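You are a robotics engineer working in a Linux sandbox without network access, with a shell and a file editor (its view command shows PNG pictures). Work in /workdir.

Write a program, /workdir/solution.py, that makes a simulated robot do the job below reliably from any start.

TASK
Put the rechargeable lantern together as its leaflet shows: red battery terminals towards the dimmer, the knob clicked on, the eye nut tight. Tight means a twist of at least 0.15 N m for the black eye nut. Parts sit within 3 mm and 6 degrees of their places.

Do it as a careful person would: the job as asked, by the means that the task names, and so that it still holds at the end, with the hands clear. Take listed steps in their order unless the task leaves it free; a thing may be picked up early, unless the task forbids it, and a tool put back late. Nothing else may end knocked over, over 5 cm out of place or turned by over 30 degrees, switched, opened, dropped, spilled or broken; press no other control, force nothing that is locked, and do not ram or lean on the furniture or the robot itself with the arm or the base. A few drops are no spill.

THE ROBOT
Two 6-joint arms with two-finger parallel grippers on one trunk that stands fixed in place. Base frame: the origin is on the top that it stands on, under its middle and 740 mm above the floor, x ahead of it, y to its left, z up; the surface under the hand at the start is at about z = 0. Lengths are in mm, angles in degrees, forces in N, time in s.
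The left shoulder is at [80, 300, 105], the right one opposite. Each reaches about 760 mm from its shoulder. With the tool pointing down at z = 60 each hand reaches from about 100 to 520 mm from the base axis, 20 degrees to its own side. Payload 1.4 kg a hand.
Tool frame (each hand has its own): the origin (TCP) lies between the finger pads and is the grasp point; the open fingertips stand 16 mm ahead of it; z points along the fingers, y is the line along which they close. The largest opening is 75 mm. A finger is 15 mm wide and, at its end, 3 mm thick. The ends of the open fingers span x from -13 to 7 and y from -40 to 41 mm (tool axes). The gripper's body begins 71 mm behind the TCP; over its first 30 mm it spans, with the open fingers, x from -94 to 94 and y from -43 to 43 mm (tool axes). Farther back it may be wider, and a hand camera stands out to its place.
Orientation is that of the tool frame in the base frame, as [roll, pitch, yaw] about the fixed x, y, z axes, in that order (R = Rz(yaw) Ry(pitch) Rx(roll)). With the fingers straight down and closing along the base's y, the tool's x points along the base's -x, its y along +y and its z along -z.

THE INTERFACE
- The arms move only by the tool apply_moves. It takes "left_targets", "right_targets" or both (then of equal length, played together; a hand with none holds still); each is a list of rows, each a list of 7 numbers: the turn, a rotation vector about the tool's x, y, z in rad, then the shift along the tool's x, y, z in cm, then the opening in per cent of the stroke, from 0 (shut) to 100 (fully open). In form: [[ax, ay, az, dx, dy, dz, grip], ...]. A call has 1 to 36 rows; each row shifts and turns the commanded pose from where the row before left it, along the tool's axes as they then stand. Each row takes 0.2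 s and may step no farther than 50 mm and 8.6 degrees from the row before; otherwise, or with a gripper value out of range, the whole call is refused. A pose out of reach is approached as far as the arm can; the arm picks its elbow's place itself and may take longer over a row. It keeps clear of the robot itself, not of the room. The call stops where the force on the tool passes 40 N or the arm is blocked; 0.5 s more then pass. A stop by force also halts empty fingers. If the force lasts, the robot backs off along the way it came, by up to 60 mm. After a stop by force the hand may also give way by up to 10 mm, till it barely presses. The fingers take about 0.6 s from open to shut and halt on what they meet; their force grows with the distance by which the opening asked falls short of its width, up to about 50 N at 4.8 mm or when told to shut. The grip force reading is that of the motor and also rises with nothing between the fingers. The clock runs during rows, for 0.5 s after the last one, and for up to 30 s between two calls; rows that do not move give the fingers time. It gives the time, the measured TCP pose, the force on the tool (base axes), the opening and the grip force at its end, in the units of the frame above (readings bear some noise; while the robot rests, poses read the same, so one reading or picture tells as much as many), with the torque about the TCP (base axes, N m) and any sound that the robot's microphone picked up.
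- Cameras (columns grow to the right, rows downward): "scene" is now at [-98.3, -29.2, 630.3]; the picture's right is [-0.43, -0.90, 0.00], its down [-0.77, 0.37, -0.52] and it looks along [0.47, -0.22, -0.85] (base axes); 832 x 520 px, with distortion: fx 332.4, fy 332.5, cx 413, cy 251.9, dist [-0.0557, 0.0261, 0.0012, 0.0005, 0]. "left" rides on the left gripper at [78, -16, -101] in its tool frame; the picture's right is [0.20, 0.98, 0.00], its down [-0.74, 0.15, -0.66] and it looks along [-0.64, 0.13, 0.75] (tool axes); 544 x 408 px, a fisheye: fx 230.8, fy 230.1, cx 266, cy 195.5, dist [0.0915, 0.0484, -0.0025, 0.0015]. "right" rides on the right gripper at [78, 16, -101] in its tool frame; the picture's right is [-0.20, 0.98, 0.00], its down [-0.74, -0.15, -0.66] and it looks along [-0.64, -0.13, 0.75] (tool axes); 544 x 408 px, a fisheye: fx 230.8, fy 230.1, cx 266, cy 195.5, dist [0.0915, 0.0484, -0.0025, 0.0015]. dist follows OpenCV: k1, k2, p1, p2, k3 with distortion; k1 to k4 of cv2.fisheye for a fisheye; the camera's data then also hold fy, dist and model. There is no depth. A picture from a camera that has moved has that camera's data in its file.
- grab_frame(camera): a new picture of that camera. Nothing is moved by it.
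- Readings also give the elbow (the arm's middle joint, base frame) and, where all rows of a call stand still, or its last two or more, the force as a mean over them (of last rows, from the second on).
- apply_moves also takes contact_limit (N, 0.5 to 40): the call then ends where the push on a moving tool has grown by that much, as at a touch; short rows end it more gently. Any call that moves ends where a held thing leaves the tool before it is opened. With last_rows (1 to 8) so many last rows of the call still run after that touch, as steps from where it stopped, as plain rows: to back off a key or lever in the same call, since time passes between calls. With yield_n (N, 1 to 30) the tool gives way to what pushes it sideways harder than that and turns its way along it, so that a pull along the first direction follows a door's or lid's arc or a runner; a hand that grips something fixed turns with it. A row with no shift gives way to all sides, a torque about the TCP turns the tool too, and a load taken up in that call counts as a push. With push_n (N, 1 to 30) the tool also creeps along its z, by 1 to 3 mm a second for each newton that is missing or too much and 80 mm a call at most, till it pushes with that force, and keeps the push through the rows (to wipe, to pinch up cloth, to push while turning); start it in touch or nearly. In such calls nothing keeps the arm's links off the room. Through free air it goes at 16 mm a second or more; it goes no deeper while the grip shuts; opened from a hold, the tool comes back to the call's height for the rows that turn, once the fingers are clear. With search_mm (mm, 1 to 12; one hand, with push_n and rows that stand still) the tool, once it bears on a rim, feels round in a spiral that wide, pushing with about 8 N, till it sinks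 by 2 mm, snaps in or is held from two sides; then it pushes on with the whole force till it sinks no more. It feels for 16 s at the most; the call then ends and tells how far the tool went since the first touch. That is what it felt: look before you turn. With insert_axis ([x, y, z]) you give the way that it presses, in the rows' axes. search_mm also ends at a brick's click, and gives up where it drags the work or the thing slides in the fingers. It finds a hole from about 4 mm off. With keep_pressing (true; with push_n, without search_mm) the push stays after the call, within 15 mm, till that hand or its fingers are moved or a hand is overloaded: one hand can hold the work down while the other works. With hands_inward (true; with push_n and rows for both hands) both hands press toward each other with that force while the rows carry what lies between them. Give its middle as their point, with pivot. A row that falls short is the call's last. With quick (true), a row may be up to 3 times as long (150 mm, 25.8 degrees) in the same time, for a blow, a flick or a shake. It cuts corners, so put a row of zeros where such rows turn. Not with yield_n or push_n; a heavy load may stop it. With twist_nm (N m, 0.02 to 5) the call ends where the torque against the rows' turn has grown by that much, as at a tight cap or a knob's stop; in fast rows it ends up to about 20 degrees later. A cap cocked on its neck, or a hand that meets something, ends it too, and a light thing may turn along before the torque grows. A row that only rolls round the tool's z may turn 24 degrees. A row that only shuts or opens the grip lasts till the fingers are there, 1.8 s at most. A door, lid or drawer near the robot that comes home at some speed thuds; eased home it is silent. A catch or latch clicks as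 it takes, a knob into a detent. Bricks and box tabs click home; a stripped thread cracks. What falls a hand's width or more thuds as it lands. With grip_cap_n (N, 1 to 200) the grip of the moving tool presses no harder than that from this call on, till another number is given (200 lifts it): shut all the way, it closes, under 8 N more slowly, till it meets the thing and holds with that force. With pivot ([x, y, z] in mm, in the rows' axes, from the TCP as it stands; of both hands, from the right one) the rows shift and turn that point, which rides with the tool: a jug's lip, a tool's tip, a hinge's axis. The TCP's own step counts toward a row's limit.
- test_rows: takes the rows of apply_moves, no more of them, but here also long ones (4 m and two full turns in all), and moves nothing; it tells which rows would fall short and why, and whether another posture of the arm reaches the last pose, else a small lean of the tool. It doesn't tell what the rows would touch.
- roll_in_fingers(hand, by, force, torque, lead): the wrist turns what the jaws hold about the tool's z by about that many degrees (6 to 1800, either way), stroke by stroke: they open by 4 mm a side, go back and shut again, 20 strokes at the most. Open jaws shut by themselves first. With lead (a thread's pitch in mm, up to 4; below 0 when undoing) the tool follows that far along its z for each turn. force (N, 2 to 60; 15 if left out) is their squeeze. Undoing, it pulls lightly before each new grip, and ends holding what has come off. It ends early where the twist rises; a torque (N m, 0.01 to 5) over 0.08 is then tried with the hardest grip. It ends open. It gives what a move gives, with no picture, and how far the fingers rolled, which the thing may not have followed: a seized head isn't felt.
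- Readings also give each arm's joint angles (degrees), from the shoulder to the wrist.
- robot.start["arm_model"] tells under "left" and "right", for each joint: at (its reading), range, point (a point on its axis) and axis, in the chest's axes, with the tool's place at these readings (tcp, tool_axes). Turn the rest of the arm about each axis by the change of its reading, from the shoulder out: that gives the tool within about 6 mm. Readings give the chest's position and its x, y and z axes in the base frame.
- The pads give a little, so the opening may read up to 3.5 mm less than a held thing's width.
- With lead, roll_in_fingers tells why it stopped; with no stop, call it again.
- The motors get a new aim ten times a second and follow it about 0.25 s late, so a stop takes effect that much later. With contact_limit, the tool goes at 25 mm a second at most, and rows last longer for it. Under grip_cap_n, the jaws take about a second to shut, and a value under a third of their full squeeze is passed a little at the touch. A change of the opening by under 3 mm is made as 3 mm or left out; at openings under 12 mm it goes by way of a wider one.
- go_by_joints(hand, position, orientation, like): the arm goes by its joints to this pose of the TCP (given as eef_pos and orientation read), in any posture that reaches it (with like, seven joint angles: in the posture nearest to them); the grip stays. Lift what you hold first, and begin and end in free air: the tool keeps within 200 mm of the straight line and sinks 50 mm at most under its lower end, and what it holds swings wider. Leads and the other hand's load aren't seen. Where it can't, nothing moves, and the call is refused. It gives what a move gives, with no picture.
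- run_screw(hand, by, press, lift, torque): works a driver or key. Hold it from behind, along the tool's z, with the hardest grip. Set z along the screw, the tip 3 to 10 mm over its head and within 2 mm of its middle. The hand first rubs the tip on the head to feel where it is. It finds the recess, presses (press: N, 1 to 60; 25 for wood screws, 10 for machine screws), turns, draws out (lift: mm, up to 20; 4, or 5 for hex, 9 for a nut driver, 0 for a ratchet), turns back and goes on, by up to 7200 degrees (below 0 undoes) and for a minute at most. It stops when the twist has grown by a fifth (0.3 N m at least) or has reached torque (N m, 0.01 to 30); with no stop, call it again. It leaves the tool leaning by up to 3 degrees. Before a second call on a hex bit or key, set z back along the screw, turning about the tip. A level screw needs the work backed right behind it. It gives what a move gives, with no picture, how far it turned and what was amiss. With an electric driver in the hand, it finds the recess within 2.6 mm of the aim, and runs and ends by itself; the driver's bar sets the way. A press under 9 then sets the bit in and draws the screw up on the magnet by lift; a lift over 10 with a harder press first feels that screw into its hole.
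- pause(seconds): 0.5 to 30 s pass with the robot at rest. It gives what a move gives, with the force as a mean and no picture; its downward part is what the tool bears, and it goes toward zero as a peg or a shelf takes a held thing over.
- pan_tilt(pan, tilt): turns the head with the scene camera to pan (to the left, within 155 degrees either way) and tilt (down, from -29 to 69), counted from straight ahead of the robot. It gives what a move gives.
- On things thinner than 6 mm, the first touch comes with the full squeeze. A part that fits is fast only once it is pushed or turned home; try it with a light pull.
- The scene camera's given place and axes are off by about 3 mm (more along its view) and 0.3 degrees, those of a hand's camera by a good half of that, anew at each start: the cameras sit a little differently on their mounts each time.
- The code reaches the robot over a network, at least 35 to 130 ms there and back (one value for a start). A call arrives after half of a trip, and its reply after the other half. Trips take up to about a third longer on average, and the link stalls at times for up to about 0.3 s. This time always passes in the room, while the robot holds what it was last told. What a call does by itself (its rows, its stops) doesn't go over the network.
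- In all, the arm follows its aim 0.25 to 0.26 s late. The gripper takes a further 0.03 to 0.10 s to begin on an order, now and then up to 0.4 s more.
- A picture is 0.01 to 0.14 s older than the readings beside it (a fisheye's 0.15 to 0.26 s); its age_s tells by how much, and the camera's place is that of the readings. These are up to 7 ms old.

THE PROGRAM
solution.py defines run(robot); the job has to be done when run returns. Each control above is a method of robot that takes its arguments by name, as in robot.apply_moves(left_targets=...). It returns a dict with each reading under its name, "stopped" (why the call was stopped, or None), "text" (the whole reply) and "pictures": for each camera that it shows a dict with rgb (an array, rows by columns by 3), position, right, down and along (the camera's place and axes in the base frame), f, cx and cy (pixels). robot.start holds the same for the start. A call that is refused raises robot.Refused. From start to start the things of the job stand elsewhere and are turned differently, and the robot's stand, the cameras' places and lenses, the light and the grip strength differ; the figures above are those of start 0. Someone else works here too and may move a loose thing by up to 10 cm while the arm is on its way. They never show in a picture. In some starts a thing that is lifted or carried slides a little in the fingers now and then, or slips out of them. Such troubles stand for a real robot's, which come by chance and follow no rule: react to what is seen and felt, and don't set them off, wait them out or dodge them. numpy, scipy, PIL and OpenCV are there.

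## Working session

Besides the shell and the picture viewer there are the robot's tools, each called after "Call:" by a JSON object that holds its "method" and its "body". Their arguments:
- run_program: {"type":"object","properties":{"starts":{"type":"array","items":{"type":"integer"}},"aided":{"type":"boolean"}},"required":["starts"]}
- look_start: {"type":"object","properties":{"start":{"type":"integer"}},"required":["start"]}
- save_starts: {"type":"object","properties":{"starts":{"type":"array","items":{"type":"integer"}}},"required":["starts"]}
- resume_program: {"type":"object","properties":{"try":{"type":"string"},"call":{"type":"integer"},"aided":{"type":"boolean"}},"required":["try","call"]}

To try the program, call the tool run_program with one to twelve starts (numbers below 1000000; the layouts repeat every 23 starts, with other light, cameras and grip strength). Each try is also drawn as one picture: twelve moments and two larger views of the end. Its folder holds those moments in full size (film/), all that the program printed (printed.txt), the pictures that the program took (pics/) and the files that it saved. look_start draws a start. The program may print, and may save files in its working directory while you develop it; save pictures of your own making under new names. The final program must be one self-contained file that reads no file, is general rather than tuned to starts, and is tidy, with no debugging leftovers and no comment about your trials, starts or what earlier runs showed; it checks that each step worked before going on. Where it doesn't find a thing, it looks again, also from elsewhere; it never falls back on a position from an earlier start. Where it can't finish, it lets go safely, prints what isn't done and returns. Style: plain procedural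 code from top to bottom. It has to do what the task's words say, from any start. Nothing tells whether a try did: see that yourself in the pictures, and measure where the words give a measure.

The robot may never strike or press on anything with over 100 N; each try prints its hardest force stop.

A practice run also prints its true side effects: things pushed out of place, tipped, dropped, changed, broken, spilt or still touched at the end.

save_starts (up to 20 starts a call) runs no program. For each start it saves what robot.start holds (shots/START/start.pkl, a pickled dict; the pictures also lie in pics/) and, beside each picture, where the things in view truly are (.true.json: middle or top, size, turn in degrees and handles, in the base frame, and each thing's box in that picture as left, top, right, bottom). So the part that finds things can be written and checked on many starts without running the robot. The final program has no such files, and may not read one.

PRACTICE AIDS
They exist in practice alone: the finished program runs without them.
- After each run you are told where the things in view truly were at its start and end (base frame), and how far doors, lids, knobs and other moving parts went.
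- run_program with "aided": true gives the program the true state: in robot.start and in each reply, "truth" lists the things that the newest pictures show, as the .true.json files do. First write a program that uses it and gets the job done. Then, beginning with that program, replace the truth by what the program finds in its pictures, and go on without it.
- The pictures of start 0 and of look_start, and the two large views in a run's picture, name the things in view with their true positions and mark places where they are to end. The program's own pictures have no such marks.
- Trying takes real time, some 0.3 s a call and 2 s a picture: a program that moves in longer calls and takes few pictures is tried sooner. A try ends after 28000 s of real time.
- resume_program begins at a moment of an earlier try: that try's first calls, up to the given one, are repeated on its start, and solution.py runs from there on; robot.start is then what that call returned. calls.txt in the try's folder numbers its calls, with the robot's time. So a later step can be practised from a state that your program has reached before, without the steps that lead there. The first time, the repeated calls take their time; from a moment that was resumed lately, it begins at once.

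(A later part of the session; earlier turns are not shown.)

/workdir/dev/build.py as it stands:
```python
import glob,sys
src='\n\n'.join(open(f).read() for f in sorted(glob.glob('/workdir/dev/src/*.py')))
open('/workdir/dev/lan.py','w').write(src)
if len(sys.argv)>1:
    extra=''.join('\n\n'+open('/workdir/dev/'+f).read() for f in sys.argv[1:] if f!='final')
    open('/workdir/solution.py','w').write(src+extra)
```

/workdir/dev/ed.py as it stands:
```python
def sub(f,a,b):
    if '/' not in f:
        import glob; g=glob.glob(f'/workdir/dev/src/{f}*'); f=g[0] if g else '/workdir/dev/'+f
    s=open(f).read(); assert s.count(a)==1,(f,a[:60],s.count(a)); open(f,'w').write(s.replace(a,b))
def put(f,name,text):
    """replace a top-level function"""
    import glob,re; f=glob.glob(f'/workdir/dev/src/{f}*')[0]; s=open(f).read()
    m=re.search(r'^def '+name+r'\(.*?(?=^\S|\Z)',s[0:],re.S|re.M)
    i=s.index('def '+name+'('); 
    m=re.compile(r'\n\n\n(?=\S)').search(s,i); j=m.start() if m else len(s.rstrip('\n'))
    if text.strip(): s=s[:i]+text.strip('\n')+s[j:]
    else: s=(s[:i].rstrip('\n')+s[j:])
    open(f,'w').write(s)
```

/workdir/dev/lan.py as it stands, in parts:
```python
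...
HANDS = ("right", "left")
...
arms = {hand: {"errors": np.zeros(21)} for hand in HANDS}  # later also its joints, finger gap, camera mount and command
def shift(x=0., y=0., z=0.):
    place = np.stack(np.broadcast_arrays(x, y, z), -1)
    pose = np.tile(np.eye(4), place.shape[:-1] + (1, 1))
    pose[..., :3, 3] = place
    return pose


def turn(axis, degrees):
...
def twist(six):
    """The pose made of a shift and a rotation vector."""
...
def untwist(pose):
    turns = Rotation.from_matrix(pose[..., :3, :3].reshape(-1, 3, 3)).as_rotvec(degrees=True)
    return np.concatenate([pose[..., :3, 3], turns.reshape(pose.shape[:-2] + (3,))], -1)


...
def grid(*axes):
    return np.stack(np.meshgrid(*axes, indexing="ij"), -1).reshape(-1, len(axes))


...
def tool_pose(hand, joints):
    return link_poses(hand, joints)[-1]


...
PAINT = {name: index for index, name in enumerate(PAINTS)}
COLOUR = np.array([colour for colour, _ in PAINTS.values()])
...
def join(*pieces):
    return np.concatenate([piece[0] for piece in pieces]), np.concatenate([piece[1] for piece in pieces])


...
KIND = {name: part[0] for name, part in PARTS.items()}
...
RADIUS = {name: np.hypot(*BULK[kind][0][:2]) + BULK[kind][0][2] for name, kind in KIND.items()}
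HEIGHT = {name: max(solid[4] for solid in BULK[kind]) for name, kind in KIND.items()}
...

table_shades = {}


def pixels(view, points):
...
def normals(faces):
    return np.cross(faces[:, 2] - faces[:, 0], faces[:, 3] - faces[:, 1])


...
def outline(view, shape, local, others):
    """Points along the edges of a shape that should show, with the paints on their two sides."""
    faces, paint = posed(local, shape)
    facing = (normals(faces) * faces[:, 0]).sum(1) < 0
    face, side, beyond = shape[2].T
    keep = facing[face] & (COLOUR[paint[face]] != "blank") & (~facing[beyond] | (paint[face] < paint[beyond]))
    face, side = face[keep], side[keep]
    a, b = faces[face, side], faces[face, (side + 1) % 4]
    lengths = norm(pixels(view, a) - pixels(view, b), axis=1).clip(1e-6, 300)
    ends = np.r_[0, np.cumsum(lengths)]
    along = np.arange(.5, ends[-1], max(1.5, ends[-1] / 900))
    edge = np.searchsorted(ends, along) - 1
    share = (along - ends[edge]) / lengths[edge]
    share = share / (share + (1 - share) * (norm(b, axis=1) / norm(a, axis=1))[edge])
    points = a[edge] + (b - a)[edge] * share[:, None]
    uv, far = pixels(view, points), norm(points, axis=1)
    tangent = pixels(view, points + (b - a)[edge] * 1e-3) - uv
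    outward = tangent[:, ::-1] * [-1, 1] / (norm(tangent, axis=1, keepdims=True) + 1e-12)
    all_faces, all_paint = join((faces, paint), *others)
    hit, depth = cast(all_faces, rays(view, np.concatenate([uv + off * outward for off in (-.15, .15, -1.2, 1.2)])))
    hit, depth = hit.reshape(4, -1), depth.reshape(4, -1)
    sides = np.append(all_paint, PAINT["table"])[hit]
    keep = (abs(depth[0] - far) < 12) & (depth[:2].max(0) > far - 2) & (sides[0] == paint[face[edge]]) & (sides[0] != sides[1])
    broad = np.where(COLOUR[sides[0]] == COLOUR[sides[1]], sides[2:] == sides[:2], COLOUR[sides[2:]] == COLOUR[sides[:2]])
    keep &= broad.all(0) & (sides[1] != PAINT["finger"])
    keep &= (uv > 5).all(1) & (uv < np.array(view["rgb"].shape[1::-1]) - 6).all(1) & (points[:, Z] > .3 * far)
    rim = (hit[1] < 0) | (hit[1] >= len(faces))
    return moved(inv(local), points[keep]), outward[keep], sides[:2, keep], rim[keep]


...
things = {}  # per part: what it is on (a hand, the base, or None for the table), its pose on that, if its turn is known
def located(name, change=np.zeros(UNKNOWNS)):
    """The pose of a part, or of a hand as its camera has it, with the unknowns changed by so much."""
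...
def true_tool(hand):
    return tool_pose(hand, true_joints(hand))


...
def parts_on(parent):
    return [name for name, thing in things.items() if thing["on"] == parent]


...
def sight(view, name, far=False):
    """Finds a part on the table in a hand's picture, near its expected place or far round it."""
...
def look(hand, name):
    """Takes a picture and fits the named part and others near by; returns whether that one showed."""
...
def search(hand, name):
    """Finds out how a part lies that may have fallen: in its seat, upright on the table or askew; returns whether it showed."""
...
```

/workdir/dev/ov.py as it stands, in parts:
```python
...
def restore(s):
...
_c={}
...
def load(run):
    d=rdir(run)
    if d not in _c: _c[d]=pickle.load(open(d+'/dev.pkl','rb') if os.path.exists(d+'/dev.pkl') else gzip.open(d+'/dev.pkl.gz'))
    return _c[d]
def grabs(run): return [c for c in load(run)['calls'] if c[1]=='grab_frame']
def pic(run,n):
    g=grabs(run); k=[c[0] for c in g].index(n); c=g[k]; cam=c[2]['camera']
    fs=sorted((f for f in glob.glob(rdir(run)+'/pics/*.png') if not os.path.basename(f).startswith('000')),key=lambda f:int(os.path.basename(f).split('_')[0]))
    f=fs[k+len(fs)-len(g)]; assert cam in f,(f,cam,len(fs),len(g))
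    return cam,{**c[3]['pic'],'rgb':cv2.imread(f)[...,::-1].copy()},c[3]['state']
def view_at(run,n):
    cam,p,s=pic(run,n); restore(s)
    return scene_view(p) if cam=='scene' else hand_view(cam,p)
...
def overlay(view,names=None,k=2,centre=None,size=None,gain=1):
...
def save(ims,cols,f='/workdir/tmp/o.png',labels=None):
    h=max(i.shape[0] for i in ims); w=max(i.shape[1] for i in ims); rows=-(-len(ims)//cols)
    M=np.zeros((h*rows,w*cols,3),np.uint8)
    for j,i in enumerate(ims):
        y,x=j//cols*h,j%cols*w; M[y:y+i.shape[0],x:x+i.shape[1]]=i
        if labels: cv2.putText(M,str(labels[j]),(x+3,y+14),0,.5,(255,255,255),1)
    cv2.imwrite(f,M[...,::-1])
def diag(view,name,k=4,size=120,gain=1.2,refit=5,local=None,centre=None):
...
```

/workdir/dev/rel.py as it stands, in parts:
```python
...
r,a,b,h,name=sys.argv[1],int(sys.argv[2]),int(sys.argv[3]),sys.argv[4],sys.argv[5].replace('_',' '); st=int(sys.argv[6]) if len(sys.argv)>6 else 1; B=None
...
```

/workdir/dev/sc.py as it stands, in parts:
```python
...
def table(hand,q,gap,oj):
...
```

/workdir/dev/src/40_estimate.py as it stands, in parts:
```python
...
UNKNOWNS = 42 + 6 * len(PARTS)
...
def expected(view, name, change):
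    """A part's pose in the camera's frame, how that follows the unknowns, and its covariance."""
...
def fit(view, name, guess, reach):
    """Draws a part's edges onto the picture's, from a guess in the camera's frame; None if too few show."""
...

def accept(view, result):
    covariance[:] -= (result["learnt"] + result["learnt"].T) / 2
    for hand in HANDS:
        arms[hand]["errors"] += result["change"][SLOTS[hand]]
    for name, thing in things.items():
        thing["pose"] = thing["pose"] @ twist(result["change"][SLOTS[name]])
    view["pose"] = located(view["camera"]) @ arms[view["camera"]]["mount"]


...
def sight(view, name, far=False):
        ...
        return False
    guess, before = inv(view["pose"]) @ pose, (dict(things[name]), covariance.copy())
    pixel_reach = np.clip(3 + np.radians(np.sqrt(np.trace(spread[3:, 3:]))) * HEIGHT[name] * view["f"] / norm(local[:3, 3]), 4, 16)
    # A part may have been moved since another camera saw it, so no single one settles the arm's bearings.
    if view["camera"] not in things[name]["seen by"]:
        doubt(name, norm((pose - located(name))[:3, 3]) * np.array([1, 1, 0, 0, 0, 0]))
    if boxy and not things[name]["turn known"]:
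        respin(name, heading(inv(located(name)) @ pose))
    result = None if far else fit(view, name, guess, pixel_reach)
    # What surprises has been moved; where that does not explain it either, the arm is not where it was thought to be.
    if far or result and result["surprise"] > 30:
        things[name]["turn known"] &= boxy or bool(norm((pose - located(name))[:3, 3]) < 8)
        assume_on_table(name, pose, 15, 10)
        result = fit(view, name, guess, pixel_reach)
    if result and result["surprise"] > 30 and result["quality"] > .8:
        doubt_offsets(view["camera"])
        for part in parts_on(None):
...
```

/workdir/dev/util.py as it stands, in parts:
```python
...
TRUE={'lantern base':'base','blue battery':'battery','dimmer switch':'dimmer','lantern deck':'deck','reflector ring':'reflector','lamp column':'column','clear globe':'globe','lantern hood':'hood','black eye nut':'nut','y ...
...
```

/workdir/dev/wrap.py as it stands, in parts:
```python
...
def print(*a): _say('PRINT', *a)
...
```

View /workdir/tmp/o.png

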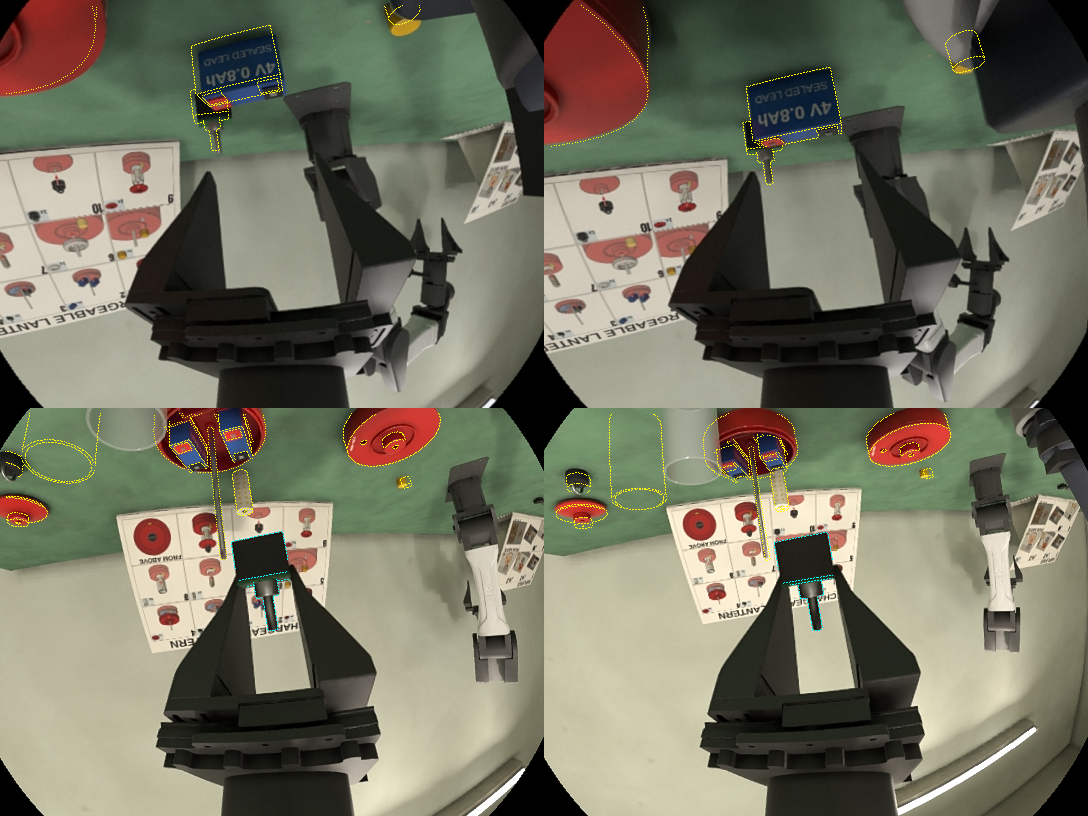

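```bash
cd /workdir/dev && cat mv.py; cat > mv2.py <<'EOF'
from ov import *
import ov,sys
# estimate vs truth for table parts at each picture
for d in sorted(sum([glob.glob(f'/workdir/runs/{int(a):03d}_*') for a in sys.argv[1:]],[])):
    if not os.path.exists(d+'/dev.pkl.gz'): continue
    D=load(d); wrong={}; out=[]
    for n,k,kw,c in D['calls']:
        if k!='grab_frame' or n<17: continue
        s=c['state']; restore(s)
        for t in c.get('truth') or []:
            kd=TRUE.get(t['name'])
            if kd in (None,'leaflet') or t['foot_top_z'][0]>2: continue
            ns=[x for x in things if KIND[x]==kd]
            if not ns or any(things[x]['on'] in HANDS or x in fallen for x in ns): continue
            x=min(ns,key=lambda x:norm(located(x)[:2,3]-t['centre'][:2])); e=norm(located(x)[:2,3]-t['centre'][:2])
            if e>18: wrong.setdefault(x,[]).append((n,round(e),tuple(t['centre'][:2]),t['tilt']))
    print(d[-12:],{x:(w[0],w[-1][0],len(w)) for x,w in wrong.items()})
    ov._c.clear()
EOF
python3 mv2.py 27 31 32
```

```text
from ov import *
import sys
from scipy.optimize import linear_sum_assignment as lsa
# things whose true place changed while they were far from both hands, and true slides of held things
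KN = dict(base='base', battery='battery', dimmer='switch', deck='deck', knob='knob', reflector='reflector', column='column', globe='globe', hood='hood', nut='eye nut')
for r in sys.argv[1:]:
    d=load(r); last={}
    print('==',r)
    for n,k,kw,c in d['calls']:
        t=c.get('truth')
        if not t or 'left_eef_pos' not in c: continue
        cnt={}
        for x in t: cnt.setdefault(x['name'],[]).append(x)
        for name,xs in cnt.items():
            old=last.setdefault(name,[])
            P=[np.array(x['centre'],float) for x in xs]
            if len(P)>len(old) or len(P)<len(old):
                if len(P)>len(old): last[name]=[[p,n,999] for p in P]
                continue
            i,j=lsa(np.array([[norm(p-o[0]) for o in old] for p in P]))
            for a,b in zip(i,j):
                p,x=P[a],xs[a]; near=min(norm(p-np.array(c[h+'_eef_pos'])) for h in HANDS); dist=norm(p-old[b][0])
                if dist>6 and near>(130 if 'base' in name else 75): print(n,name,old[b][0],'(call',old[b][1],') ->',p,x['yaw'],x['tilt'],'near',round(old[b][2]),round(near))
                old[b]=[p,n,near]
027_start143 {'second battery': ((91, 50, (-71.0, 125.0), 0), 101, 4), 'dimmer': ((94, 21, (148.0, 156.0), 0), 129, 10), 'knob': ((94, 25, (0.0, 108.0), 0), 109, 5), 'nut': ((712, 123, (215.0, -1.0), 90), 712, 1)}
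027_start144 {'column': ((48, 448, (285.0, -700.0), 0), 382, 42)}
027_start145 {'reflector': ((574, 98, (229.0, 76.0), 0), 574, 1)}
027_start146 {'column': ((25, 19, (431.0, -655.0), 0), 25, 1)}
027_start147 {'column': ((17, 26, (543.0, -254.0), 0), 17, 1), 'reflector': ((335, 60, (154.0, -200.0), 0), 335, 1)}
027_start148 {'dimmer': ((17, 457, (80.0, -129.0), 0), 218, 48), 'column': ((20, 20, (493.0, -417.0), 0), 520, 93), 'second battery': ((116, 28, (45.0, 160.0), 0), 116, 1), 'base': ((207, 20, (302.0, -169.0), 0), 240, 12)}
027_start151 {}
027_start152 {'column': ((21, 18, (595.0, -363.0), 0), 70, 10)}
027_start155 {'column': ((22, 20, (579.0, -329.0), 0), 26, 2), 'base': ((64, 86, (392.0, 167.0), 0), 70, 2)}
027_start156 {}
027_start159 {}
027_start160 {'reflector': ((32, 118, (595.0, -380.0), 0), 636, 77), 'second battery': ((134, 60, (194.0, -105.0), 0), 137, 2)}
031_start161 {}
031_start162 {'dimmer': ((17, 480, (353.0, 90.0), 0), 169, 40), 'nut': ((17, 473, (475.0, -372.0), 0), 142, 19), 'column': ((22, 20, (607.0, -482.0), 0), 179, 15), 'hood': ((567, 60, (547.0, -427.0), 0), 571, 2)}
031_start163 {'deck': ((200, 55, (279.0, 238.0), 0), 200, 1)}
031_start164 {}
031_start165 {}
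031_start172 {'first battery': ((35, 76, (160.0, -24.0), 0), 35, 1)}
031_start173 {'base': ((135, 22, (215.0, -557.0), 0), 181, 13)}
031_start176 {'nut': ((45, 264, (480.0, -301.0), 0), 529, 110)}
031_start177 {'first battery': ((44, 65, (494.0, 81.0), 0), 47, 2)}
031_start179 {}
031_start180 {}
031_start181 {}
032_start189 {'second battery': ((96, 55, (-71.0, 125.0), 0), 99, 2), 'dimmer': ((99, 26, (148.0, 156.0), 0), 102, 2), 'knob': ((99, 25, (0.0, 108.0), 0), 99, 1)}
032_start190 {'column': ((23, 657, (285.0, -700.0), 0), 688, 71)}
032_start191 {}
032_start192 {}
032_start193 {'column': ((17, 21, (543.0, -254.0), 0), 34, 6)}
032_start194 {'dimmer': ((20, 447, (80.0, -129.0), 0), 265, 47), 'column': ((20, 21, (493.0, -417.0), 0), 267, 43), 'first battery': ((76, 26, (251.0, -33.0), 0), 76, 1)}
032_start197 {'globe': ((22, 67, (312.0, -237.0), 0), 634, 121)}
032_start198 {'column': ((21, 27, (595.0, -363.0), 0), 343, 50), 'base': ((24, 78, (235.0, -50.0), 0), 24, 1), 'dimmer': ((24, 19, (378.0, -37.0), 0), 30, 3)}
032_start201 {}
032_start203 {'globe': ((811, 105, (490.0, 12.0), 0), 811, 1)}
032_start205 {}
032_start206 {'reflector': ((21, 118, (595.0, -380.0), 0), 190, 35), 'first battery': ((62, 18, (146.0, 8.0), 0), 62, 1), 'dimmer': ((66, 24, (251.0, 133.0), 0), 458, 39), 'knob': ((226, 20, (262.0, -176.0), 0), 466, 33), 'base': ((241, 19, (381.0, -125.0), 0), 353, 14)}
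```

```bash
cd /workdir/dev && cat > e3.py <<'EOF'
from ov import *
ims=[]
for run,n in (('32_189',92),('27_143',87)):
    if n not in [c[0] for c in grabs(run)]: print([ (c[0],c[2]) for c in grabs(run) if 80<c[0]<95]); continue
    v=view_at(run,n)
    ims+=[overlay(v,None,1)]
    print(located('second battery')[:2,3],sight(v,'second battery'),arms['left']['errors'][:6],arms['left']['errors'][12:]); 
    ims.append(diag(v,'second battery',4,100,refit=0))
save(ims,2)
EOF
python3 e3.py
```

```text
[-76.59 124.41] True [0.76 1.69 1.43 2.22 6.95 0.99] [ -3.51   0.69   0.34  -0.15   0.06  -0.05  13.55 -15.79   0.  ]
[(88, {'camera': 'left'}), (91, {'camera': 'left'}), (94, {'camera': 'left'})]
```

View /workdir/tmp/o.png

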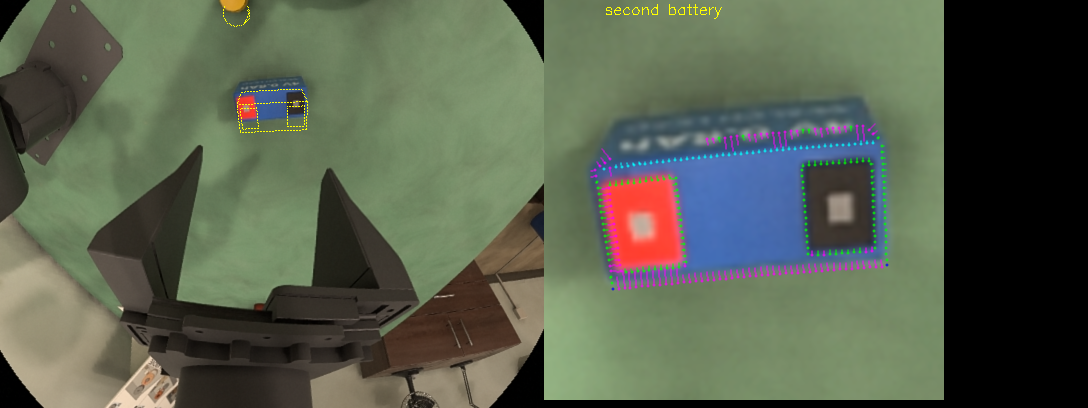

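```bash
cd /workdir/dev && cat > cal2.py <<'EOF'
from ov import *
import ov,sys,re
out=[]
for d in sorted(sum([glob.glob(f'/workdir/runs/{int(a):03d}_*') for a in sys.argv[1:]],[])):
    if not os.path.exists(d+'/dev.pkl.gz'): continue
    D=load(d); log=open(d+'/log.txt').read()
    for h in HANDS:
        G=[c for c in grabs(d) if c[2]['camera']==h]
        if not G: continue
        tr={}; item=dict(run=d[-12:]+h[0],looks=[],state=G[0][3]['state'],hand=h)
        for c in G[:8]:
            s=c[3]['state']; m=re.search(r'\[ *%d\] +look\(%s,([a-z ]+)\)'%(c[0]-1,h),log)
            if s['arms'][h]['calibrated'] or not m: break
            cam,p,s=pic(d,c[0]); p['joints']=s['arms'][h]['joints']
            item['looks'].append((c[0],p,s['arms'][h]['gap'],m[1]))
        if not item['looks']: continue
        last=item['looks'][-1][0]
        for n,k,kw,c in D['calls'][:last]:
            for t in c.get('truth') or []:
                if t['name'] in TRUE: tr[TRUE[t['name']],round(t['centre'][0]/15),round(t['centre'][1]/15)]=t['centre']
        item['truth']=[(k[0],np.array(v[:2])) for k,v in tr.items()]
        item['end']={hh:D['end']['arms'][hh]['errors'] for hh in HANDS}
        out.append(item)
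    ov._c.clear()
print(len(out))
pickle.dump(out,open('/workdir/tmp/cal.pkl','wb'))
EOF
python3 cal2.py 27 31 32
cat > cal3.py <<'EOF'
from ov import *
import sys
from multiprocessing import Pool
data=pickle.load(open('/workdir/tmp/cal.pkl','rb'))
def one(i):
    it=data[i]; h=it['hand']; restore(it['state']); ev=[]; S=[]
    do,acc=L.doubt_offsets,L.accept
    def d2(hh): ev.append('D'); do(hh)
    def a2(v,r):
        acc(v,r); S.append((r['surprise'],r['quality'],norm(untwist(inv(tool_pose(h,arms[h]['joints']+it['end'][h][:6]))@true_tool(h))[3:5])))
    L.doubt_offsets=d2; L.accept=a2
    k=0; t0=time.time()
    for n,p,gap,name in it['looks']:
        arms[h]['gap']=gap; L.picture=lambda c:p
        k+=look(h,name)
    L.doubt_offsets=do; L.accept=acc
    P,Q=[],[]
    for n in parts_on(None):
        if h in things[n]['seen by']:
            c=[t for kd,t in it['truth'] if kd==KIND[n]]
            if c:
                t=min(c,key=lambda t:norm(t-located(n)[:2,3])); P.append(t); Q.append(located(n)[:2,3])
    if len(P)<1: return None
    P,Q=np.array(P,float),np.array(Q); a,b=P-P.mean(0),Q-Q.mean(0)
    th=np.arctan2((a[:,0]*b[:,1]-a[:,1]*b[:,0]).sum(),(a*b).sum()); R=turn(Z,np.degrees(th))[:2,:2]
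    res=norm(b-a@R.T,axis=1); S=np.array(S)
    return it['run'],len(P),k,np.degrees(th),norm(Q.mean(0)-P.mean(0)),norm(Q-P,axis=1).max(),res.max(),S[0,2],S[:,0].max(),''.join(ev),arms[h]['errors'][:6]-it['end'][h][:6],it['looks'][0][3],S[0,1],time.time()-t0
if __name__=='__main__':
    with Pool(2) as pool: R=[r for r in pool.map(one,range(len(data))) if r]
    for r in R:
        if len(sys.argv)>1 or abs(r[3])>1.2 or r[5]>10 or r[6]>4 or r[7]>2.5 or r[8]>22 or r[9]: print(r[0],r[1],r[2],'rot %.2f shift %.1f max %.1f res %.1f first tilt %.1f smax %.0f'%r[3:9],r[9],r[10].round(1),r[11],'q%.2f'%r[12])
    A=np.array([r[3:9] for r in R]); print(len(R),'rms',np.sqrt((A**2).mean(0)),'max',abs(A).max(0),'seen',np.mean([r[1] for r in R]),'q0',np.mean([r[12] for r in R]),'t',np.mean([r[13] for r in R]))
EOF
export OMP_NUM_THREADS=1 OPENBLAS_NUM_THREADS=1; time python3 cal3.py
```

```text
62
027_start143r 7 5 rot -0.04 shift 3.9 max 4.9 res 3.0 first tilt 1.3 smax 25  [-0.4  0.6 -0.9  0.5  0.2 -0. ] base q0.86
027_start143l 3 5 rot 1.24 shift 14.7 max 22.4 res 13.5 first tilt 9.8 smax 33 DD [-0.9  0.5  0.   0.   0.3 -0.5] second battery q0.83
027_start147r 7 5 rot -0.86 shift 5.0 max 8.3 res 1.6 first tilt 2.6 smax 9  [-0.8  0.5 -0.8  0.2  0.   0. ] base q0.92
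027_start148l 3 5 rot -1.42 shift 5.1 max 7.3 res 0.3 first tilt 7.6 smax 18 D [ 0.1  0.3 -0.2 -0.1  0.  -0.5] second battery q0.91
027_start155l 2 5 rot -0.67 shift 3.6 max 4.0 res 0.6 first tilt 8.3 smax 34 D [-0.4  0.  -0.4  0.4 -0.9 -0.7] base q0.63
027_start159r 8 5 rot -0.22 shift 1.6 max 2.6 res 2.3 first tilt 2.0 smax 25  [-0.2  0.3 -0.5  0.4  0.2  0.3] base q0.81
027_start160r 7 5 rot -0.47 shift 1.0 max 2.5 res 2.6 first tilt 1.6 smax 22  [-0.1  0.1  0.  -0.3 -0.  -0.2] base q0.90
027_start160l 2 5 rot -1.30 shift 1.0 max 2.3 res 0.9 first tilt 0.7 smax 19  [ 0.5 -0.3  0.1 -0.   0.4  0.1] dimmer q0.56
031_start164l 3 5 rot -1.10 shift 2.6 max 4.7 res 1.4 first tilt 6.3 smax 30 D [ 0.3  0.1 -0.1 -0.  -0.2 -0.5] first battery q0.85
031_start176r 8 5 rot -0.05 shift 1.1 max 2.4 res 1.8 first tilt 3.5 smax 24  [-0.1 -0.1 -0.5  0.2 -0.1  0.1] first battery q0.87
031_start177r 6 5 rot -1.07 shift 7.3 max 10.3 res 1.6 first tilt 1.1 smax 7  [-1.3  0.1 -0.2 -0.1  0.   0. ] base q0.91
031_start180l 4 5 rot -0.46 shift 1.7 max 3.5 res 3.0 first tilt 0.9 smax 27  [-0.5 -0.  -0.3  0.5  0.3 -0.5] first battery q0.88
031_start181l 3 5 rot 0.50 shift 2.6 max 3.2 res 0.2 first tilt 0.7 smax 25  [-0.5  0.4 -0.3 -0.1 -0.1  0.1] first battery q0.92
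032_start189r 7 5 rot 0.61 shift 4.0 max 6.2 res 2.2 first tilt 2.5 smax 25  [-0.4  0.1 -0.2 -0.1 -0.5 -0.3] base q0.86
032_start189l 3 5 rot 6.68 shift 19.5 max 24.2 res 5.4 first tilt 9.5 smax 37 DDD [-2.6  1.   0.4  0.6 -0.3  2.1] second battery q0.76
032_start194l 5 5 rot -0.14 shift 2.2 max 3.5 res 1.4 first tilt 0.6 smax 15 DD [-0.2  0.   0.   0.   0.1 -0.3] first battery q0.92
032_start198r 6 5 rot 0.05 shift 3.5 max 6.0 res 2.7 first tilt 3.6 smax 19 D [ 0.1 -0.  -0.1 -0.2  0.2  0.3] base q0.75
032_start205l 5 5 rot 0.54 shift 2.6 max 4.0 res 1.1 first tilt 3.1 smax 24  [-0.3  0.  -0.  -0.  -0.2 -0.1] second battery q0.85
032_start206r 8 5 rot -0.81 shift 2.9 max 5.9 res 3.0 first tilt 4.5 smax 13 D [ 1.4 -0.4 -0.3 -0.1 -0.2  0. ] base q0.78
032_start206l 2 5 rot -2.79 shift 7.4 max 10.4 res 0.3 first tilt 1.2 smax 10  [-0.2 -0.2 -0.   0.3 -0.3 -0.3] dimmer q0.84
62 rms [ 1.07  4.25  6.2   2.54  2.81 16.07] max [ 6.68 19.55 24.22 13.52  9.77 37.34] seen 5.274193548387097 q0 0.8745856485278123 t 0.7657631289574408
real	0m25.451s
user	0m47.248s
sys	0m0.391s
```

```bash
cd /workdir/dev && cp src/40_estimate.py /workdir/tmp/40a.py && cat > e.py <<'EOF'
from ed import *
sub('40','''def accept(view, result):''','''def best_fit(view, name, guess):
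    """Fits a part from a guess; where the camera's lean is unsure, also from guesses that lean this way and that."""
    lean = np.sqrt(np.trace(expected(view, name, np.zeros(UNKNOWNS))[2][3:5, 3:5]))
    leans = grid([0], [0], [0], [0, -lean, lean], [0, -lean, lean], [0])[:9 if lean > 1.8 else 1]
    centre = shift(z=min(HEIGHT[name], RADIUS[name]) / 2)
    return max((fit(view, name, guess @ centre @ twist(six) @ inv(centre), REACH) for six in leans), key=merit)


import os
REACH = float(os.environ.get("REACH", 5))
def accept(view, result):''')
import re
s=open('src/40_estimate.py').read()
s=s.replace('fit(view, name, guess, pixel_reach)','best_fit(view, name, guess)')
s=re.sub(r'    pixel_reach = .*\n','',s)
open('src/40_estimate.py','w').write(s)
EOF
python3 e.py; python3 build.py; export OMP_NUM_THREADS=1 OPENBLAS_NUM_THREADS=1; for r in 4 6; do REACH=$r python3 cal3.py; done
```

```text
027_start143r 6 5 rot -0.11 shift 4.2 max 5.3 res 2.6 first tilt 0.5 smax 25  [-0.5  0.4 -0.7  0.3  0.2 -0. ] base q0.90
027_start146r 4 5 rot -1.23 shift 0.8 max 3.8 res 0.3 first tilt 1.8 smax 12  [-0.3  0.1 -0.6 -0.   0.1  0.2] base q0.86
027_start147r 8 5 rot -0.96 shift 4.9 max 10.3 res 3.5 first tilt 2.6 smax 10  [-0.7  0.4 -0.8  0.1  0.1  0.2] base q0.92
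027_start148l 3 5 rot -1.19 shift 4.9 max 6.7 res 0.3 first tilt 7.6 smax 19 D [ 0.   0.4 -0.2 -0.1  0.1 -0.4] second battery q0.92
027_start160r 7 5 rot -0.36 shift 1.1 max 2.1 res 2.6 first tilt 1.5 smax 22  [-0.   0.1  0.  -0.3 -0.  -0.2] base q0.90
027_start160l 2 5 rot -1.92 shift 3.7 max 5.9 res 0.1 first tilt 0.5 smax 10  [ 1.   0.2 -0.  -0.  -0.   0.3] dimmer q0.60
031_start176r 8 5 rot -0.01 shift 1.5 max 2.8 res 1.8 first tilt 3.4 smax 24  [-0.1 -0.1 -0.5  0.2 -0.1  0.1] first battery q0.87
031_start180l 4 5 rot -0.47 shift 1.7 max 3.4 res 3.0 first tilt 0.9 smax 28  [-0.4 -0.  -0.3  0.5  0.4 -0.5] first battery q0.89
031_start181l 3 5 rot 0.46 shift 2.7 max 3.1 res 0.2 first tilt 0.7 smax 25  [-0.5  0.4 -0.2 -0.1 -0.1  0.1] first battery q0.92
032_start189l 3 5 rot -1.19 shift 5.5 max 6.3 res 0.8 first tilt 0.5 smax 3 D [ 0.9  0.2  0.1 -0.3 -0.4 -1.5] second battery q0.84
032_start193r 8 5 rot -0.61 shift 1.4 max 7.9 res 7.1 first tilt 1.9 smax 12  [-0.1  0.  -0.3 -0.1  0.3  0.3] base q0.91
032_start194l 5 5 rot 0.21 shift 2.7 max 4.7 res 1.7 first tilt 0.6 smax 11 DD [-0.5  0.  -0.   0.1 -0.  -0.3] first battery q0.93
032_start205l 5 5 rot 0.55 shift 2.6 max 4.2 res 1.2 first tilt 3.1 smax 24  [-0.3  0.  -0.  -0.  -0.2 -0.1] second battery q0.84
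032_start206l 2 5 rot -3.25 shift 8.8 max 12.3 res 0.3 first tilt 1.2 smax 11  [ 0.1 -0.3  0.   0.2 -0.3 -0.4] dimmer q0.81
62 rms [ 0.74  3.09  4.9   1.93  1.58 13.17] max [ 3.25  8.85 12.32  7.13  7.63 28.16] seen 5.274193548387097 q0 0.8862755648562012 t 1.0154054049522645
027_start143r 6 5 rot 0.07 shift 4.4 max 5.9 res 2.5 first tilt 0.4 smax 25  [-0.3  0.4 -0.6  0.3  0.2 -0.1] base q0.92
027_start147r 7 5 rot -0.93 shift 4.6 max 8.2 res 1.6 first tilt 2.6 smax 10  [-0.9  0.5 -0.8  0.2  0.   0. ] base q0.93
027_start148l 3 5 rot -1.18 shift 4.9 max 6.6 res 0.3 first tilt 7.6 smax 19 D [ 0.   0.4 -0.2 -0.1  0.1 -0.4] second battery q0.92
027_start160r 7 5 rot -0.42 shift 1.1 max 2.3 res 2.6 first tilt 1.5 smax 22  [-0.1  0.   0.  -0.3 -0.  -0.2] base q0.90
027_start160l 2 5 rot -1.85 shift 2.9 max 5.0 res 0.2 first tilt 0.3 smax 10  [ 0.9  0.1 -0.  -0.   0.   0.3] dimmer q0.59
031_start163r 7 5 rot 0.25 shift 1.7 max 3.6 res 1.6 first tilt 2.9 smax 10  [-0.2 -0.3  0.2 -0.2  0.2 -0.1] base q0.89
031_start164l 3 5 rot -1.10 shift 2.6 max 4.7 res 1.4 first tilt 6.3 smax 30 D [ 0.3  0.1 -0.1 -0.  -0.2 -0.5] first battery q0.85
031_start176r 8 5 rot -0.03 shift 1.4 max 2.6 res 1.8 first tilt 3.5 smax 24  [-0.1 -0.1 -0.5  0.2 -0.1  0.1] first battery q0.88
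031_start180l 4 5 rot -0.34 shift 1.6 max 3.0 res 3.2 first tilt 0.9 smax 28  [-0.3 -0.  -0.3  0.4  0.6 -0.2] first battery q0.89
031_start181r 6 5 rot 1.24 shift 2.0 max 6.5 res 3.4 first tilt 0.6 smax 13  [ 0.3 -0.  -0.  -0.3 -0.1 -0.2] base q0.90
031_start181l 3 5 rot 0.40 shift 2.5 max 3.0 res 0.2 first tilt 0.7 smax 25  [-0.4  0.4 -0.2 -0.1 -0.1  0.1] first battery q0.92
032_start189l 3 5 rot -1.20 shift 5.5 max 6.2 res 0.8 first tilt 0.5 smax 3 D [ 0.9  0.3  0.2 -0.3 -0.4 -1.8] second battery q0.84
032_start192r 4 5 rot -1.25 shift 1.7 max 4.6 res 0.4 first tilt 1.9 smax 13  [-0.6  0.2 -0.4 -0.1 -0.1 -0. ] base q0.87
032_start194l 5 5 rot -0.31 shift 3.1 max 21.7 res 18.9 first tilt 0.6 smax 15 DDDD [ 0.  -0.1  0.2 -1.   0.6  0.1] first battery q0.93
032_start198r 6 5 rot -0.55 shift 1.9 max 3.5 res 1.1 first tilt 2.1 smax 25  [-0.3  0.5 -0.6  0.2  0.1  0.3] base q0.81
032_start198l 6 5 rot 0.19 shift 2.7 max 6.8 res 4.2 first tilt 1.5 smax 11  [-0.  -0.5  0.1 -0.  -0.3 -0.1] dimmer q0.80
032_start205l 5 5 rot 0.57 shift 2.5 max 4.0 res 1.1 first tilt 3.1 smax 24  [-0.3  0.  -0.   0.  -0.2 -0.1] second battery q0.84
032_start206l 2 5 rot -2.48 shift 5.3 max 8.2 res 1.1 first tilt 0.3 smax 19  [-0.6 -0.5  0.   0.1 -0.  -0.5] dimmer q0.84
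62 rms [ 0.69  2.96  5.35  2.95  1.79 14.03] max [ 2.48  6.51 21.69 18.89  7.61 29.58] seen 5.225806451612903 q0 0.8902632698608922 t 1.197976000847355
```

```bash
cd /workdir/runs && grep -E "sight\(.* s([3-9][0-9]|[0-9]{3}) q0\.[89][0-9] s([3-9][0-9]|[0-9]{3}) q" 027_*/log.txt 031_*/log.txt 032_*/log.txt | cut -c1-200; cd /workdir/dev; cat > e3.py <<'EOF'
from ov import *
data=pickle.load(open('/workdir/tmp/cal.pkl','rb'))
ims=[];labs=[]
bf=L.best_fit
def b(v,n,g):
    r=bf(v,n,g)
    if r and (r['surprise']>24 and r['quality']>.7 or first[0]):
        ims.append(diag(v,n,3,100,refit=0,local=r['local'])); labs.append(f"{it['run'][-4:]} {k} q{r['quality']:.2f} s{r['surprise']:.0f}")
        ims[-1][:18]=0
    first[0]=False
    return r
L.best_fit=b
for it in data:
    if it['run'][-4:] in ('194l','148l','189l','164l','176r','180l','181l'):
        h=it['hand']; restore(it['state']); first=[it['run'][-4:] in ('148l','164l','176r')]
        for k,p,gap,name in it['looks']:
            arms[h]['gap']=gap; L.picture=lambda c:p; look(h,name)
save(ims,5,labels=labs)
EOF
REACH=5 python3 e3.py
```

```text
027_start143/log.txt:[  88]     sight(left,second battery) -> True m0.74 q0.81 s46 q0.82 s37 q0.82 s26 <-28.4,99.6,0.0,151>
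027_start143/log.txt:[ 101]     sight(left,second battery) -> True m0.73 q0.81 s46 q0.83 s40 q0.83 s12 <-67.4,119.7,-0.0,161>
027_start148/log.txt:[ 113]     sight(left,deck) -> True m0.88 q0.94 s73 q0.92 s66 q0.90 s19 q0.92 s19 <123.3,51.5,-0.0,-124>
027_start155/log.txt:[  70]     sight(left,base) -> True m0.68 q0.82 s125 q0.93 s61 q0.93 s12 q0.91 s12 <387.1,182.3,0.0,-44>
031_start164/log.txt:[  47]    sight(left,first battery) -> True m0.64 q0.82 s45 q0.82 s42 q0.79 s9 <302.3,88.3,0.0,-69>
032_start189/log.txt:[  96]     sight(left,second battery) -> True m0.46 q0.76 s38 q0.80 s35 q0.81 s15 <-45.9,106.6,0.0,161>
032_start189/log.txt:[ 105]     sight(left,second battery) -> True m0.70 q0.94 s48 q0.93 s50 q0.72 s0 <-70.5,118.4,0.0,154>
032_start194/log.txt:[  73]    sight(left,first battery) -> True m0.73 q0.84 s52 q0.83 s51 q0.82 s10 <259.9,-9.4,-0.0,-46>
032_start194/log.txt:[  73]    sight(left,deck) -> True m0.83 q0.73 s85 q0.96 s87 q0.96 s10 q0.97 s10 <134.8,60.3,0.0,-125>
032_start198/log.txt:[  24]     sight(right,base) -> True m0.59 q0.39 s147 q0.84 s67 q0.84 s20 q0.83 s20 <243.7,-47.3,0.0,128>
032_start205/log.txt:[  38]     sight(right,first battery) -> True m0.75 q0.82 s32 q0.82 s30 q0.72 s1 <473.1,-157.3,-0.0,42>
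032_start206/log.txt:[  21]     sight(right,second battery) -> True m0.69 q0.89 s41 q0.89 s40 q0.92 s3 <242.9,-66.5,-0.0,3>
```

View /workdir/tmp/o.png

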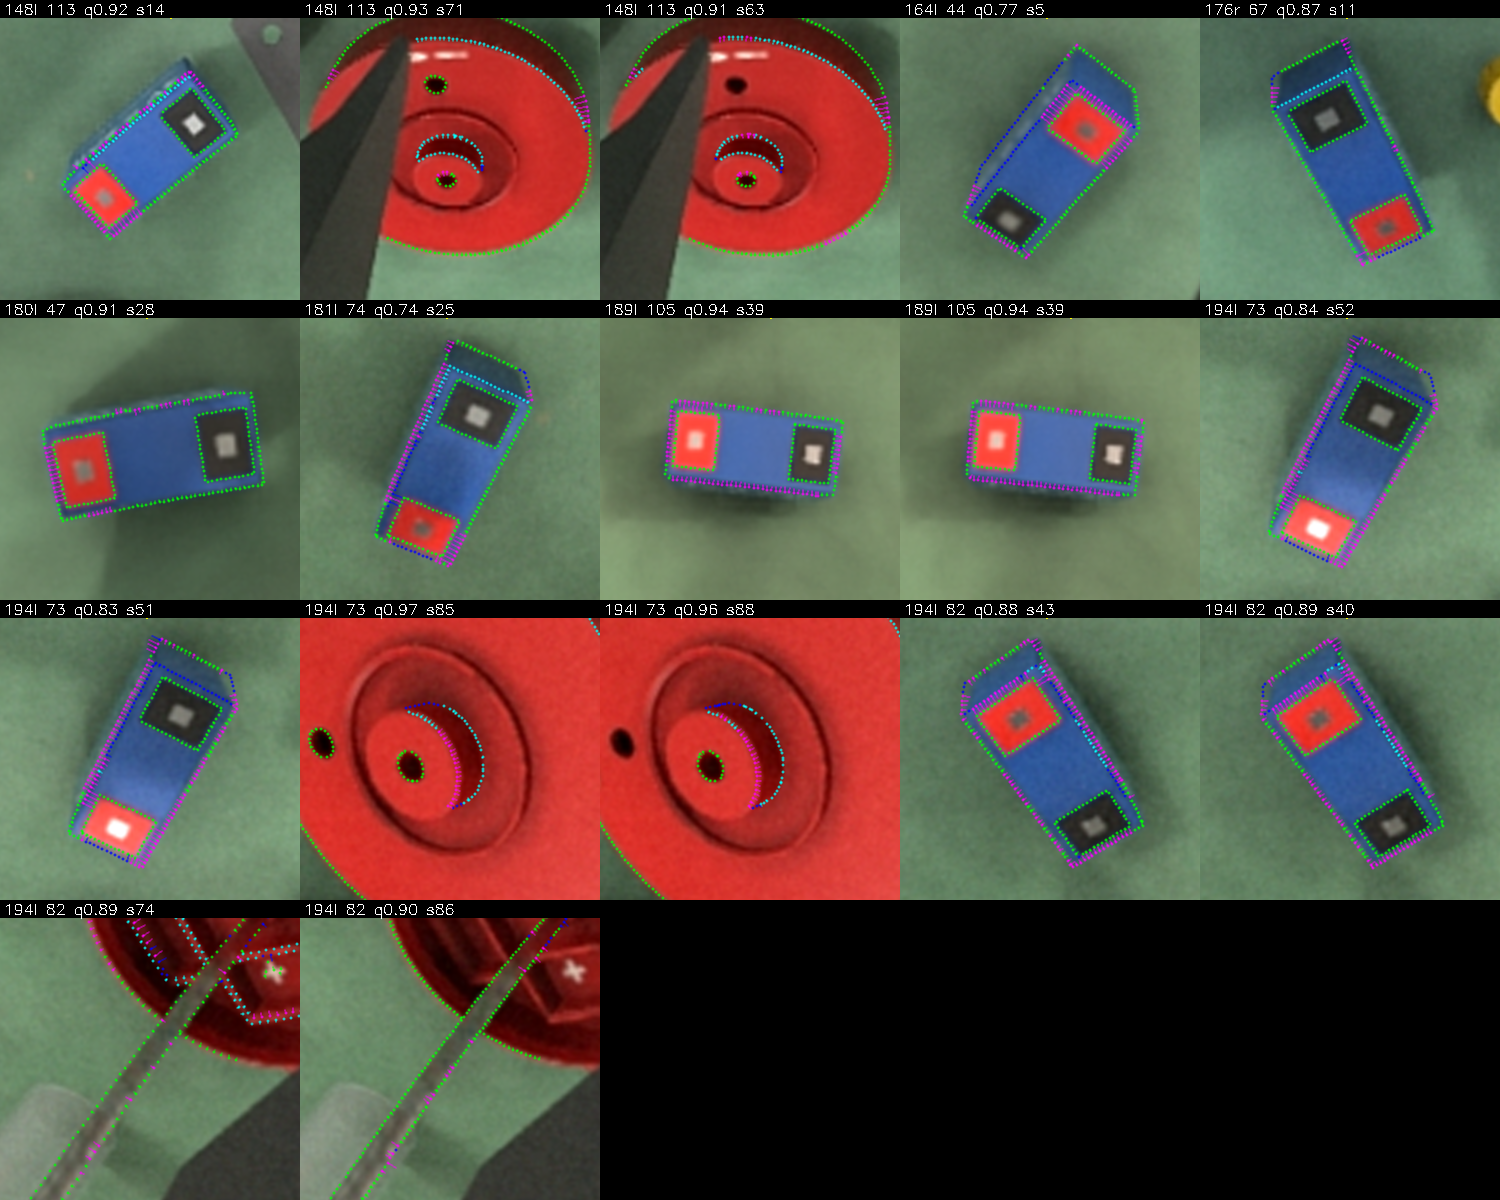

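```bash
cd /workdir/dev && cat > e.py <<'EOF'
from ed import *
sub('30','''    facing = (normals(faces) * faces[:, 0]).sum(1) < 0
    face, side, beyond = shape[2].T
    keep = facing[face] & (COLOUR[paint[face]] != "blank") & (~facing[beyond] | (paint[face] < paint[beyond]))
''','''    facing = -(normals(faces) * faces[:, 0]).sum(1) / (norm(normals(faces), axis=1) * norm(faces[:, 0], axis=1) + 1e-9)
    # Seen at a flat angle, a battery's side mirrors the table.
    plain = (COLOUR[paint] != "blank") & (facing > GRAZE * (paint == PAINT["dark blue"]))
    face, side, beyond = shape[2].T
    keep = plain[face] & ((facing[beyond] <= 0) | (paint[face] < paint[beyond]))
''')
sub('30','table_shades = {}','table_shades = {}\nimport os\nGRAZE = float(os.environ.get("GRAZE", .2))')
EOF
python3 e.py; python3 build.py; export OMP_NUM_THREADS=1 OPENBLAS_NUM_THREADS=1; for g in .15 .25 .35; do GRAZE=$g REACH=5 python3 cal3.py; done
```

```text
027_start147r 7 5 rot -0.90 shift 4.6 max 8.1 res 1.6 first tilt 2.6 smax 10  [-0.9  0.5 -0.8  0.2  0.   0. ] base q0.92
027_start160r 7 5 rot -0.44 shift 1.1 max 2.4 res 2.6 first tilt 1.5 smax 22  [-0.1  0.   0.  -0.3 -0.  -0.2] base q0.90
027_start160l 2 5 rot -1.43 shift 0.6 max 2.1 res 0.9 first tilt 0.6 smax 19  [ 0.7 -0.3  0.1 -0.1  0.4  0.2] dimmer q0.59
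031_start180l 4 5 rot -0.58 shift 0.7 max 5.5 res 4.7 first tilt 0.9 smax 5  [-0.7 -0.1 -0.   0.2 -0.9 -0.8] first battery q0.89
032_start189l 3 5 rot -1.26 shift 6.2 max 6.8 res 1.3 first tilt 0.5 smax 3  [ 0.9  0.2  0.2 -0.3 -0.3 -1.1] second battery q0.84
032_start192r 4 5 rot -1.22 shift 1.8 max 4.6 res 0.4 first tilt 1.9 smax 13  [-0.6  0.2 -0.4 -0.1 -0.1 -0.1] base q0.87
032_start198r 6 5 rot -1.19 shift 4.1 max 7.4 res 2.0 first tilt 2.7 smax 20  [-0.7  0.5 -0.7  0.6  0.3  0.5] base q0.83
032_start198l 6 5 rot 0.20 shift 2.9 max 6.7 res 4.0 first tilt 1.5 smax 12  [-0.  -0.5  0.1 -0.  -0.3 -0.1] dimmer q0.80
032_start206l 2 5 rot -2.98 shift 7.9 max 11.1 res 0.4 first tilt 0.5 smax 10  [-0.1 -0.3  0.   0.2 -0.2 -0.3] dimmer q0.84
62 rms [ 0.69  2.89  4.55  1.76  1.19 11.4 ] max [ 2.98  7.94 11.15  4.66  2.66 22.19] seen 5.225806451612903 q0 0.8912499955074981 t 1.1546879545334847
027_start145l 7 5 rot -0.35 shift 0.4 max 3.1 res 2.2 first tilt 2.7 smax 9  [ 0.1 -0.1 -0.1 -0.2  0.3 -0.1] first battery q0.92
027_start147r 7 5 rot -0.89 shift 4.6 max 8.0 res 1.5 first tilt 2.6 smax 10  [-0.9  0.5 -0.8  0.2 -0.   0. ] base q0.92
027_start160r 7 5 rot -0.40 shift 1.0 max 2.2 res 2.6 first tilt 1.5 smax 22  [-0.1  0.1  0.  -0.3 -0.  -0.2] base q0.90
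027_start160l 2 5 rot -1.43 shift 0.6 max 2.1 res 0.9 first tilt 0.6 smax 19  [ 0.7 -0.3  0.1 -0.1  0.4  0.2] dimmer q0.59
031_start164l 3 5 rot -0.74 shift 0.8 max 2.8 res 1.2 first tilt 2.8 smax 6  [ 0.2 -0.1  0.1 -0.1  0.1 -0.1] first battery q0.91
031_start180l 4 5 rot -0.51 shift 1.3 max 5.3 res 4.5 first tilt 0.4 smax 6  [-0.7 -0.2  0.   0.2 -0.7 -0.8] first battery q0.87
032_start191l 7 5 rot -0.10 shift 1.5 max 3.4 res 2.6 first tilt 3.3 smax 10  [-0.2 -0.  -0.1 -0.1  0.2 -0.1] first battery q0.95
032_start192r 4 5 rot -1.22 shift 1.8 max 4.6 res 0.4 first tilt 1.9 smax 13  [-0.6  0.2 -0.4 -0.1 -0.1 -0.1] base q0.87
032_start198r 6 5 rot -1.14 shift 3.8 max 7.0 res 2.2 first tilt 2.7 smax 20  [-0.7  0.5 -0.7  0.6  0.3  0.5] base q0.83
032_start205l 6 5 rot 0.63 shift 2.9 max 9.7 res 6.2 first tilt 1.3 smax 6  [-0.1 -0.3  0.3 -0.2 -0.1 -0. ] second battery q0.79
032_start206l 2 5 rot -2.98 shift 7.9 max 11.1 res 0.4 first tilt 0.5 smax 10  [-0.1 -0.3  0.   0.2 -0.2 -0.3] dimmer q0.84
62 rms [ 0.68  2.94  4.7   1.9   1.33 11.35] max [ 2.98  7.94 11.15  6.22  3.35 22.24] seen 5.241935483870968 q0 0.8906840261074851 t 1.2128504706967262
027_start145l 7 5 rot -0.71 shift 1.9 max 6.0 res 2.2 first tilt 2.7 smax 9  [ 0.4 -0.1 -0.1 -0.2  0.3 -0.2] first battery q0.92
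027_start147r 7 5 rot -0.90 shift 4.6 max 8.1 res 1.5 first tilt 2.6 smax 10  [-0.9  0.5 -0.8  0.2 -0.   0. ] base q0.92
027_start160r 7 5 rot -0.39 shift 1.0 max 2.2 res 2.6 first tilt 1.5 smax 22  [-0.1  0.1  0.  -0.3 -0.  -0.2] base q0.90
027_start160l 2 5 rot -1.43 shift 0.6 max 2.1 res 0.9 first tilt 0.6 smax 19  [ 0.7 -0.3  0.1 -0.1  0.4  0.2] dimmer q0.59
031_start164l 3 5 rot -0.73 shift 0.8 max 2.8 res 1.2 first tilt 2.8 smax 6  [ 0.2 -0.1  0.  -0.1  0.1 -0.1] first battery q0.91
031_start180l 4 5 rot -0.59 shift 0.6 max 5.8 res 5.2 first tilt 0.9 smax 6  [-0.8 -0.2  0.1  0.1 -1.2 -0.9] first battery q0.85
032_start191l 7 5 rot -0.03 shift 1.6 max 3.5 res 2.6 first tilt 3.3 smax 10  [-0.2 -0.1 -0.1 -0.1  0.2 -0.1] first battery q0.95
032_start192r 4 5 rot -1.22 shift 1.8 max 4.7 res 0.4 first tilt 1.9 smax 13  [-0.6  0.2 -0.4 -0.1 -0.1 -0.1] base q0.87
032_start198r 6 5 rot -1.14 shift 3.8 max 7.0 res 2.2 first tilt 2.7 smax 20  [-0.7  0.5 -0.7  0.6  0.3  0.5] base q0.83
032_start203l 3 5 rot -0.03 shift 2.0 max 2.6 res 1.5 first tilt 1.3 smax 28  [-0.7  0.1 -0.3 -0.1 -0.6 -0.9] first battery q0.79
032_start205l 6 5 rot 0.59 shift 2.8 max 9.0 res 5.7 first tilt 1.3 smax 6  [-0.1 -0.2  0.3 -0.2 -0.1 -0.1] second battery q0.79
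032_start206l 2 5 rot -2.98 shift 7.9 max 11.1 res 0.4 first tilt 0.5 smax 10  [-0.1 -0.3  0.   0.2 -0.2 -0.3] dimmer q0.84
62 rms [ 0.69  2.94  4.73  1.91  1.34 11.88] max [ 2.98  7.94 11.15  5.72  3.35 27.62] seen 5.241935483870968 q0 0.8895562903677902 t 1.291312583031193
```

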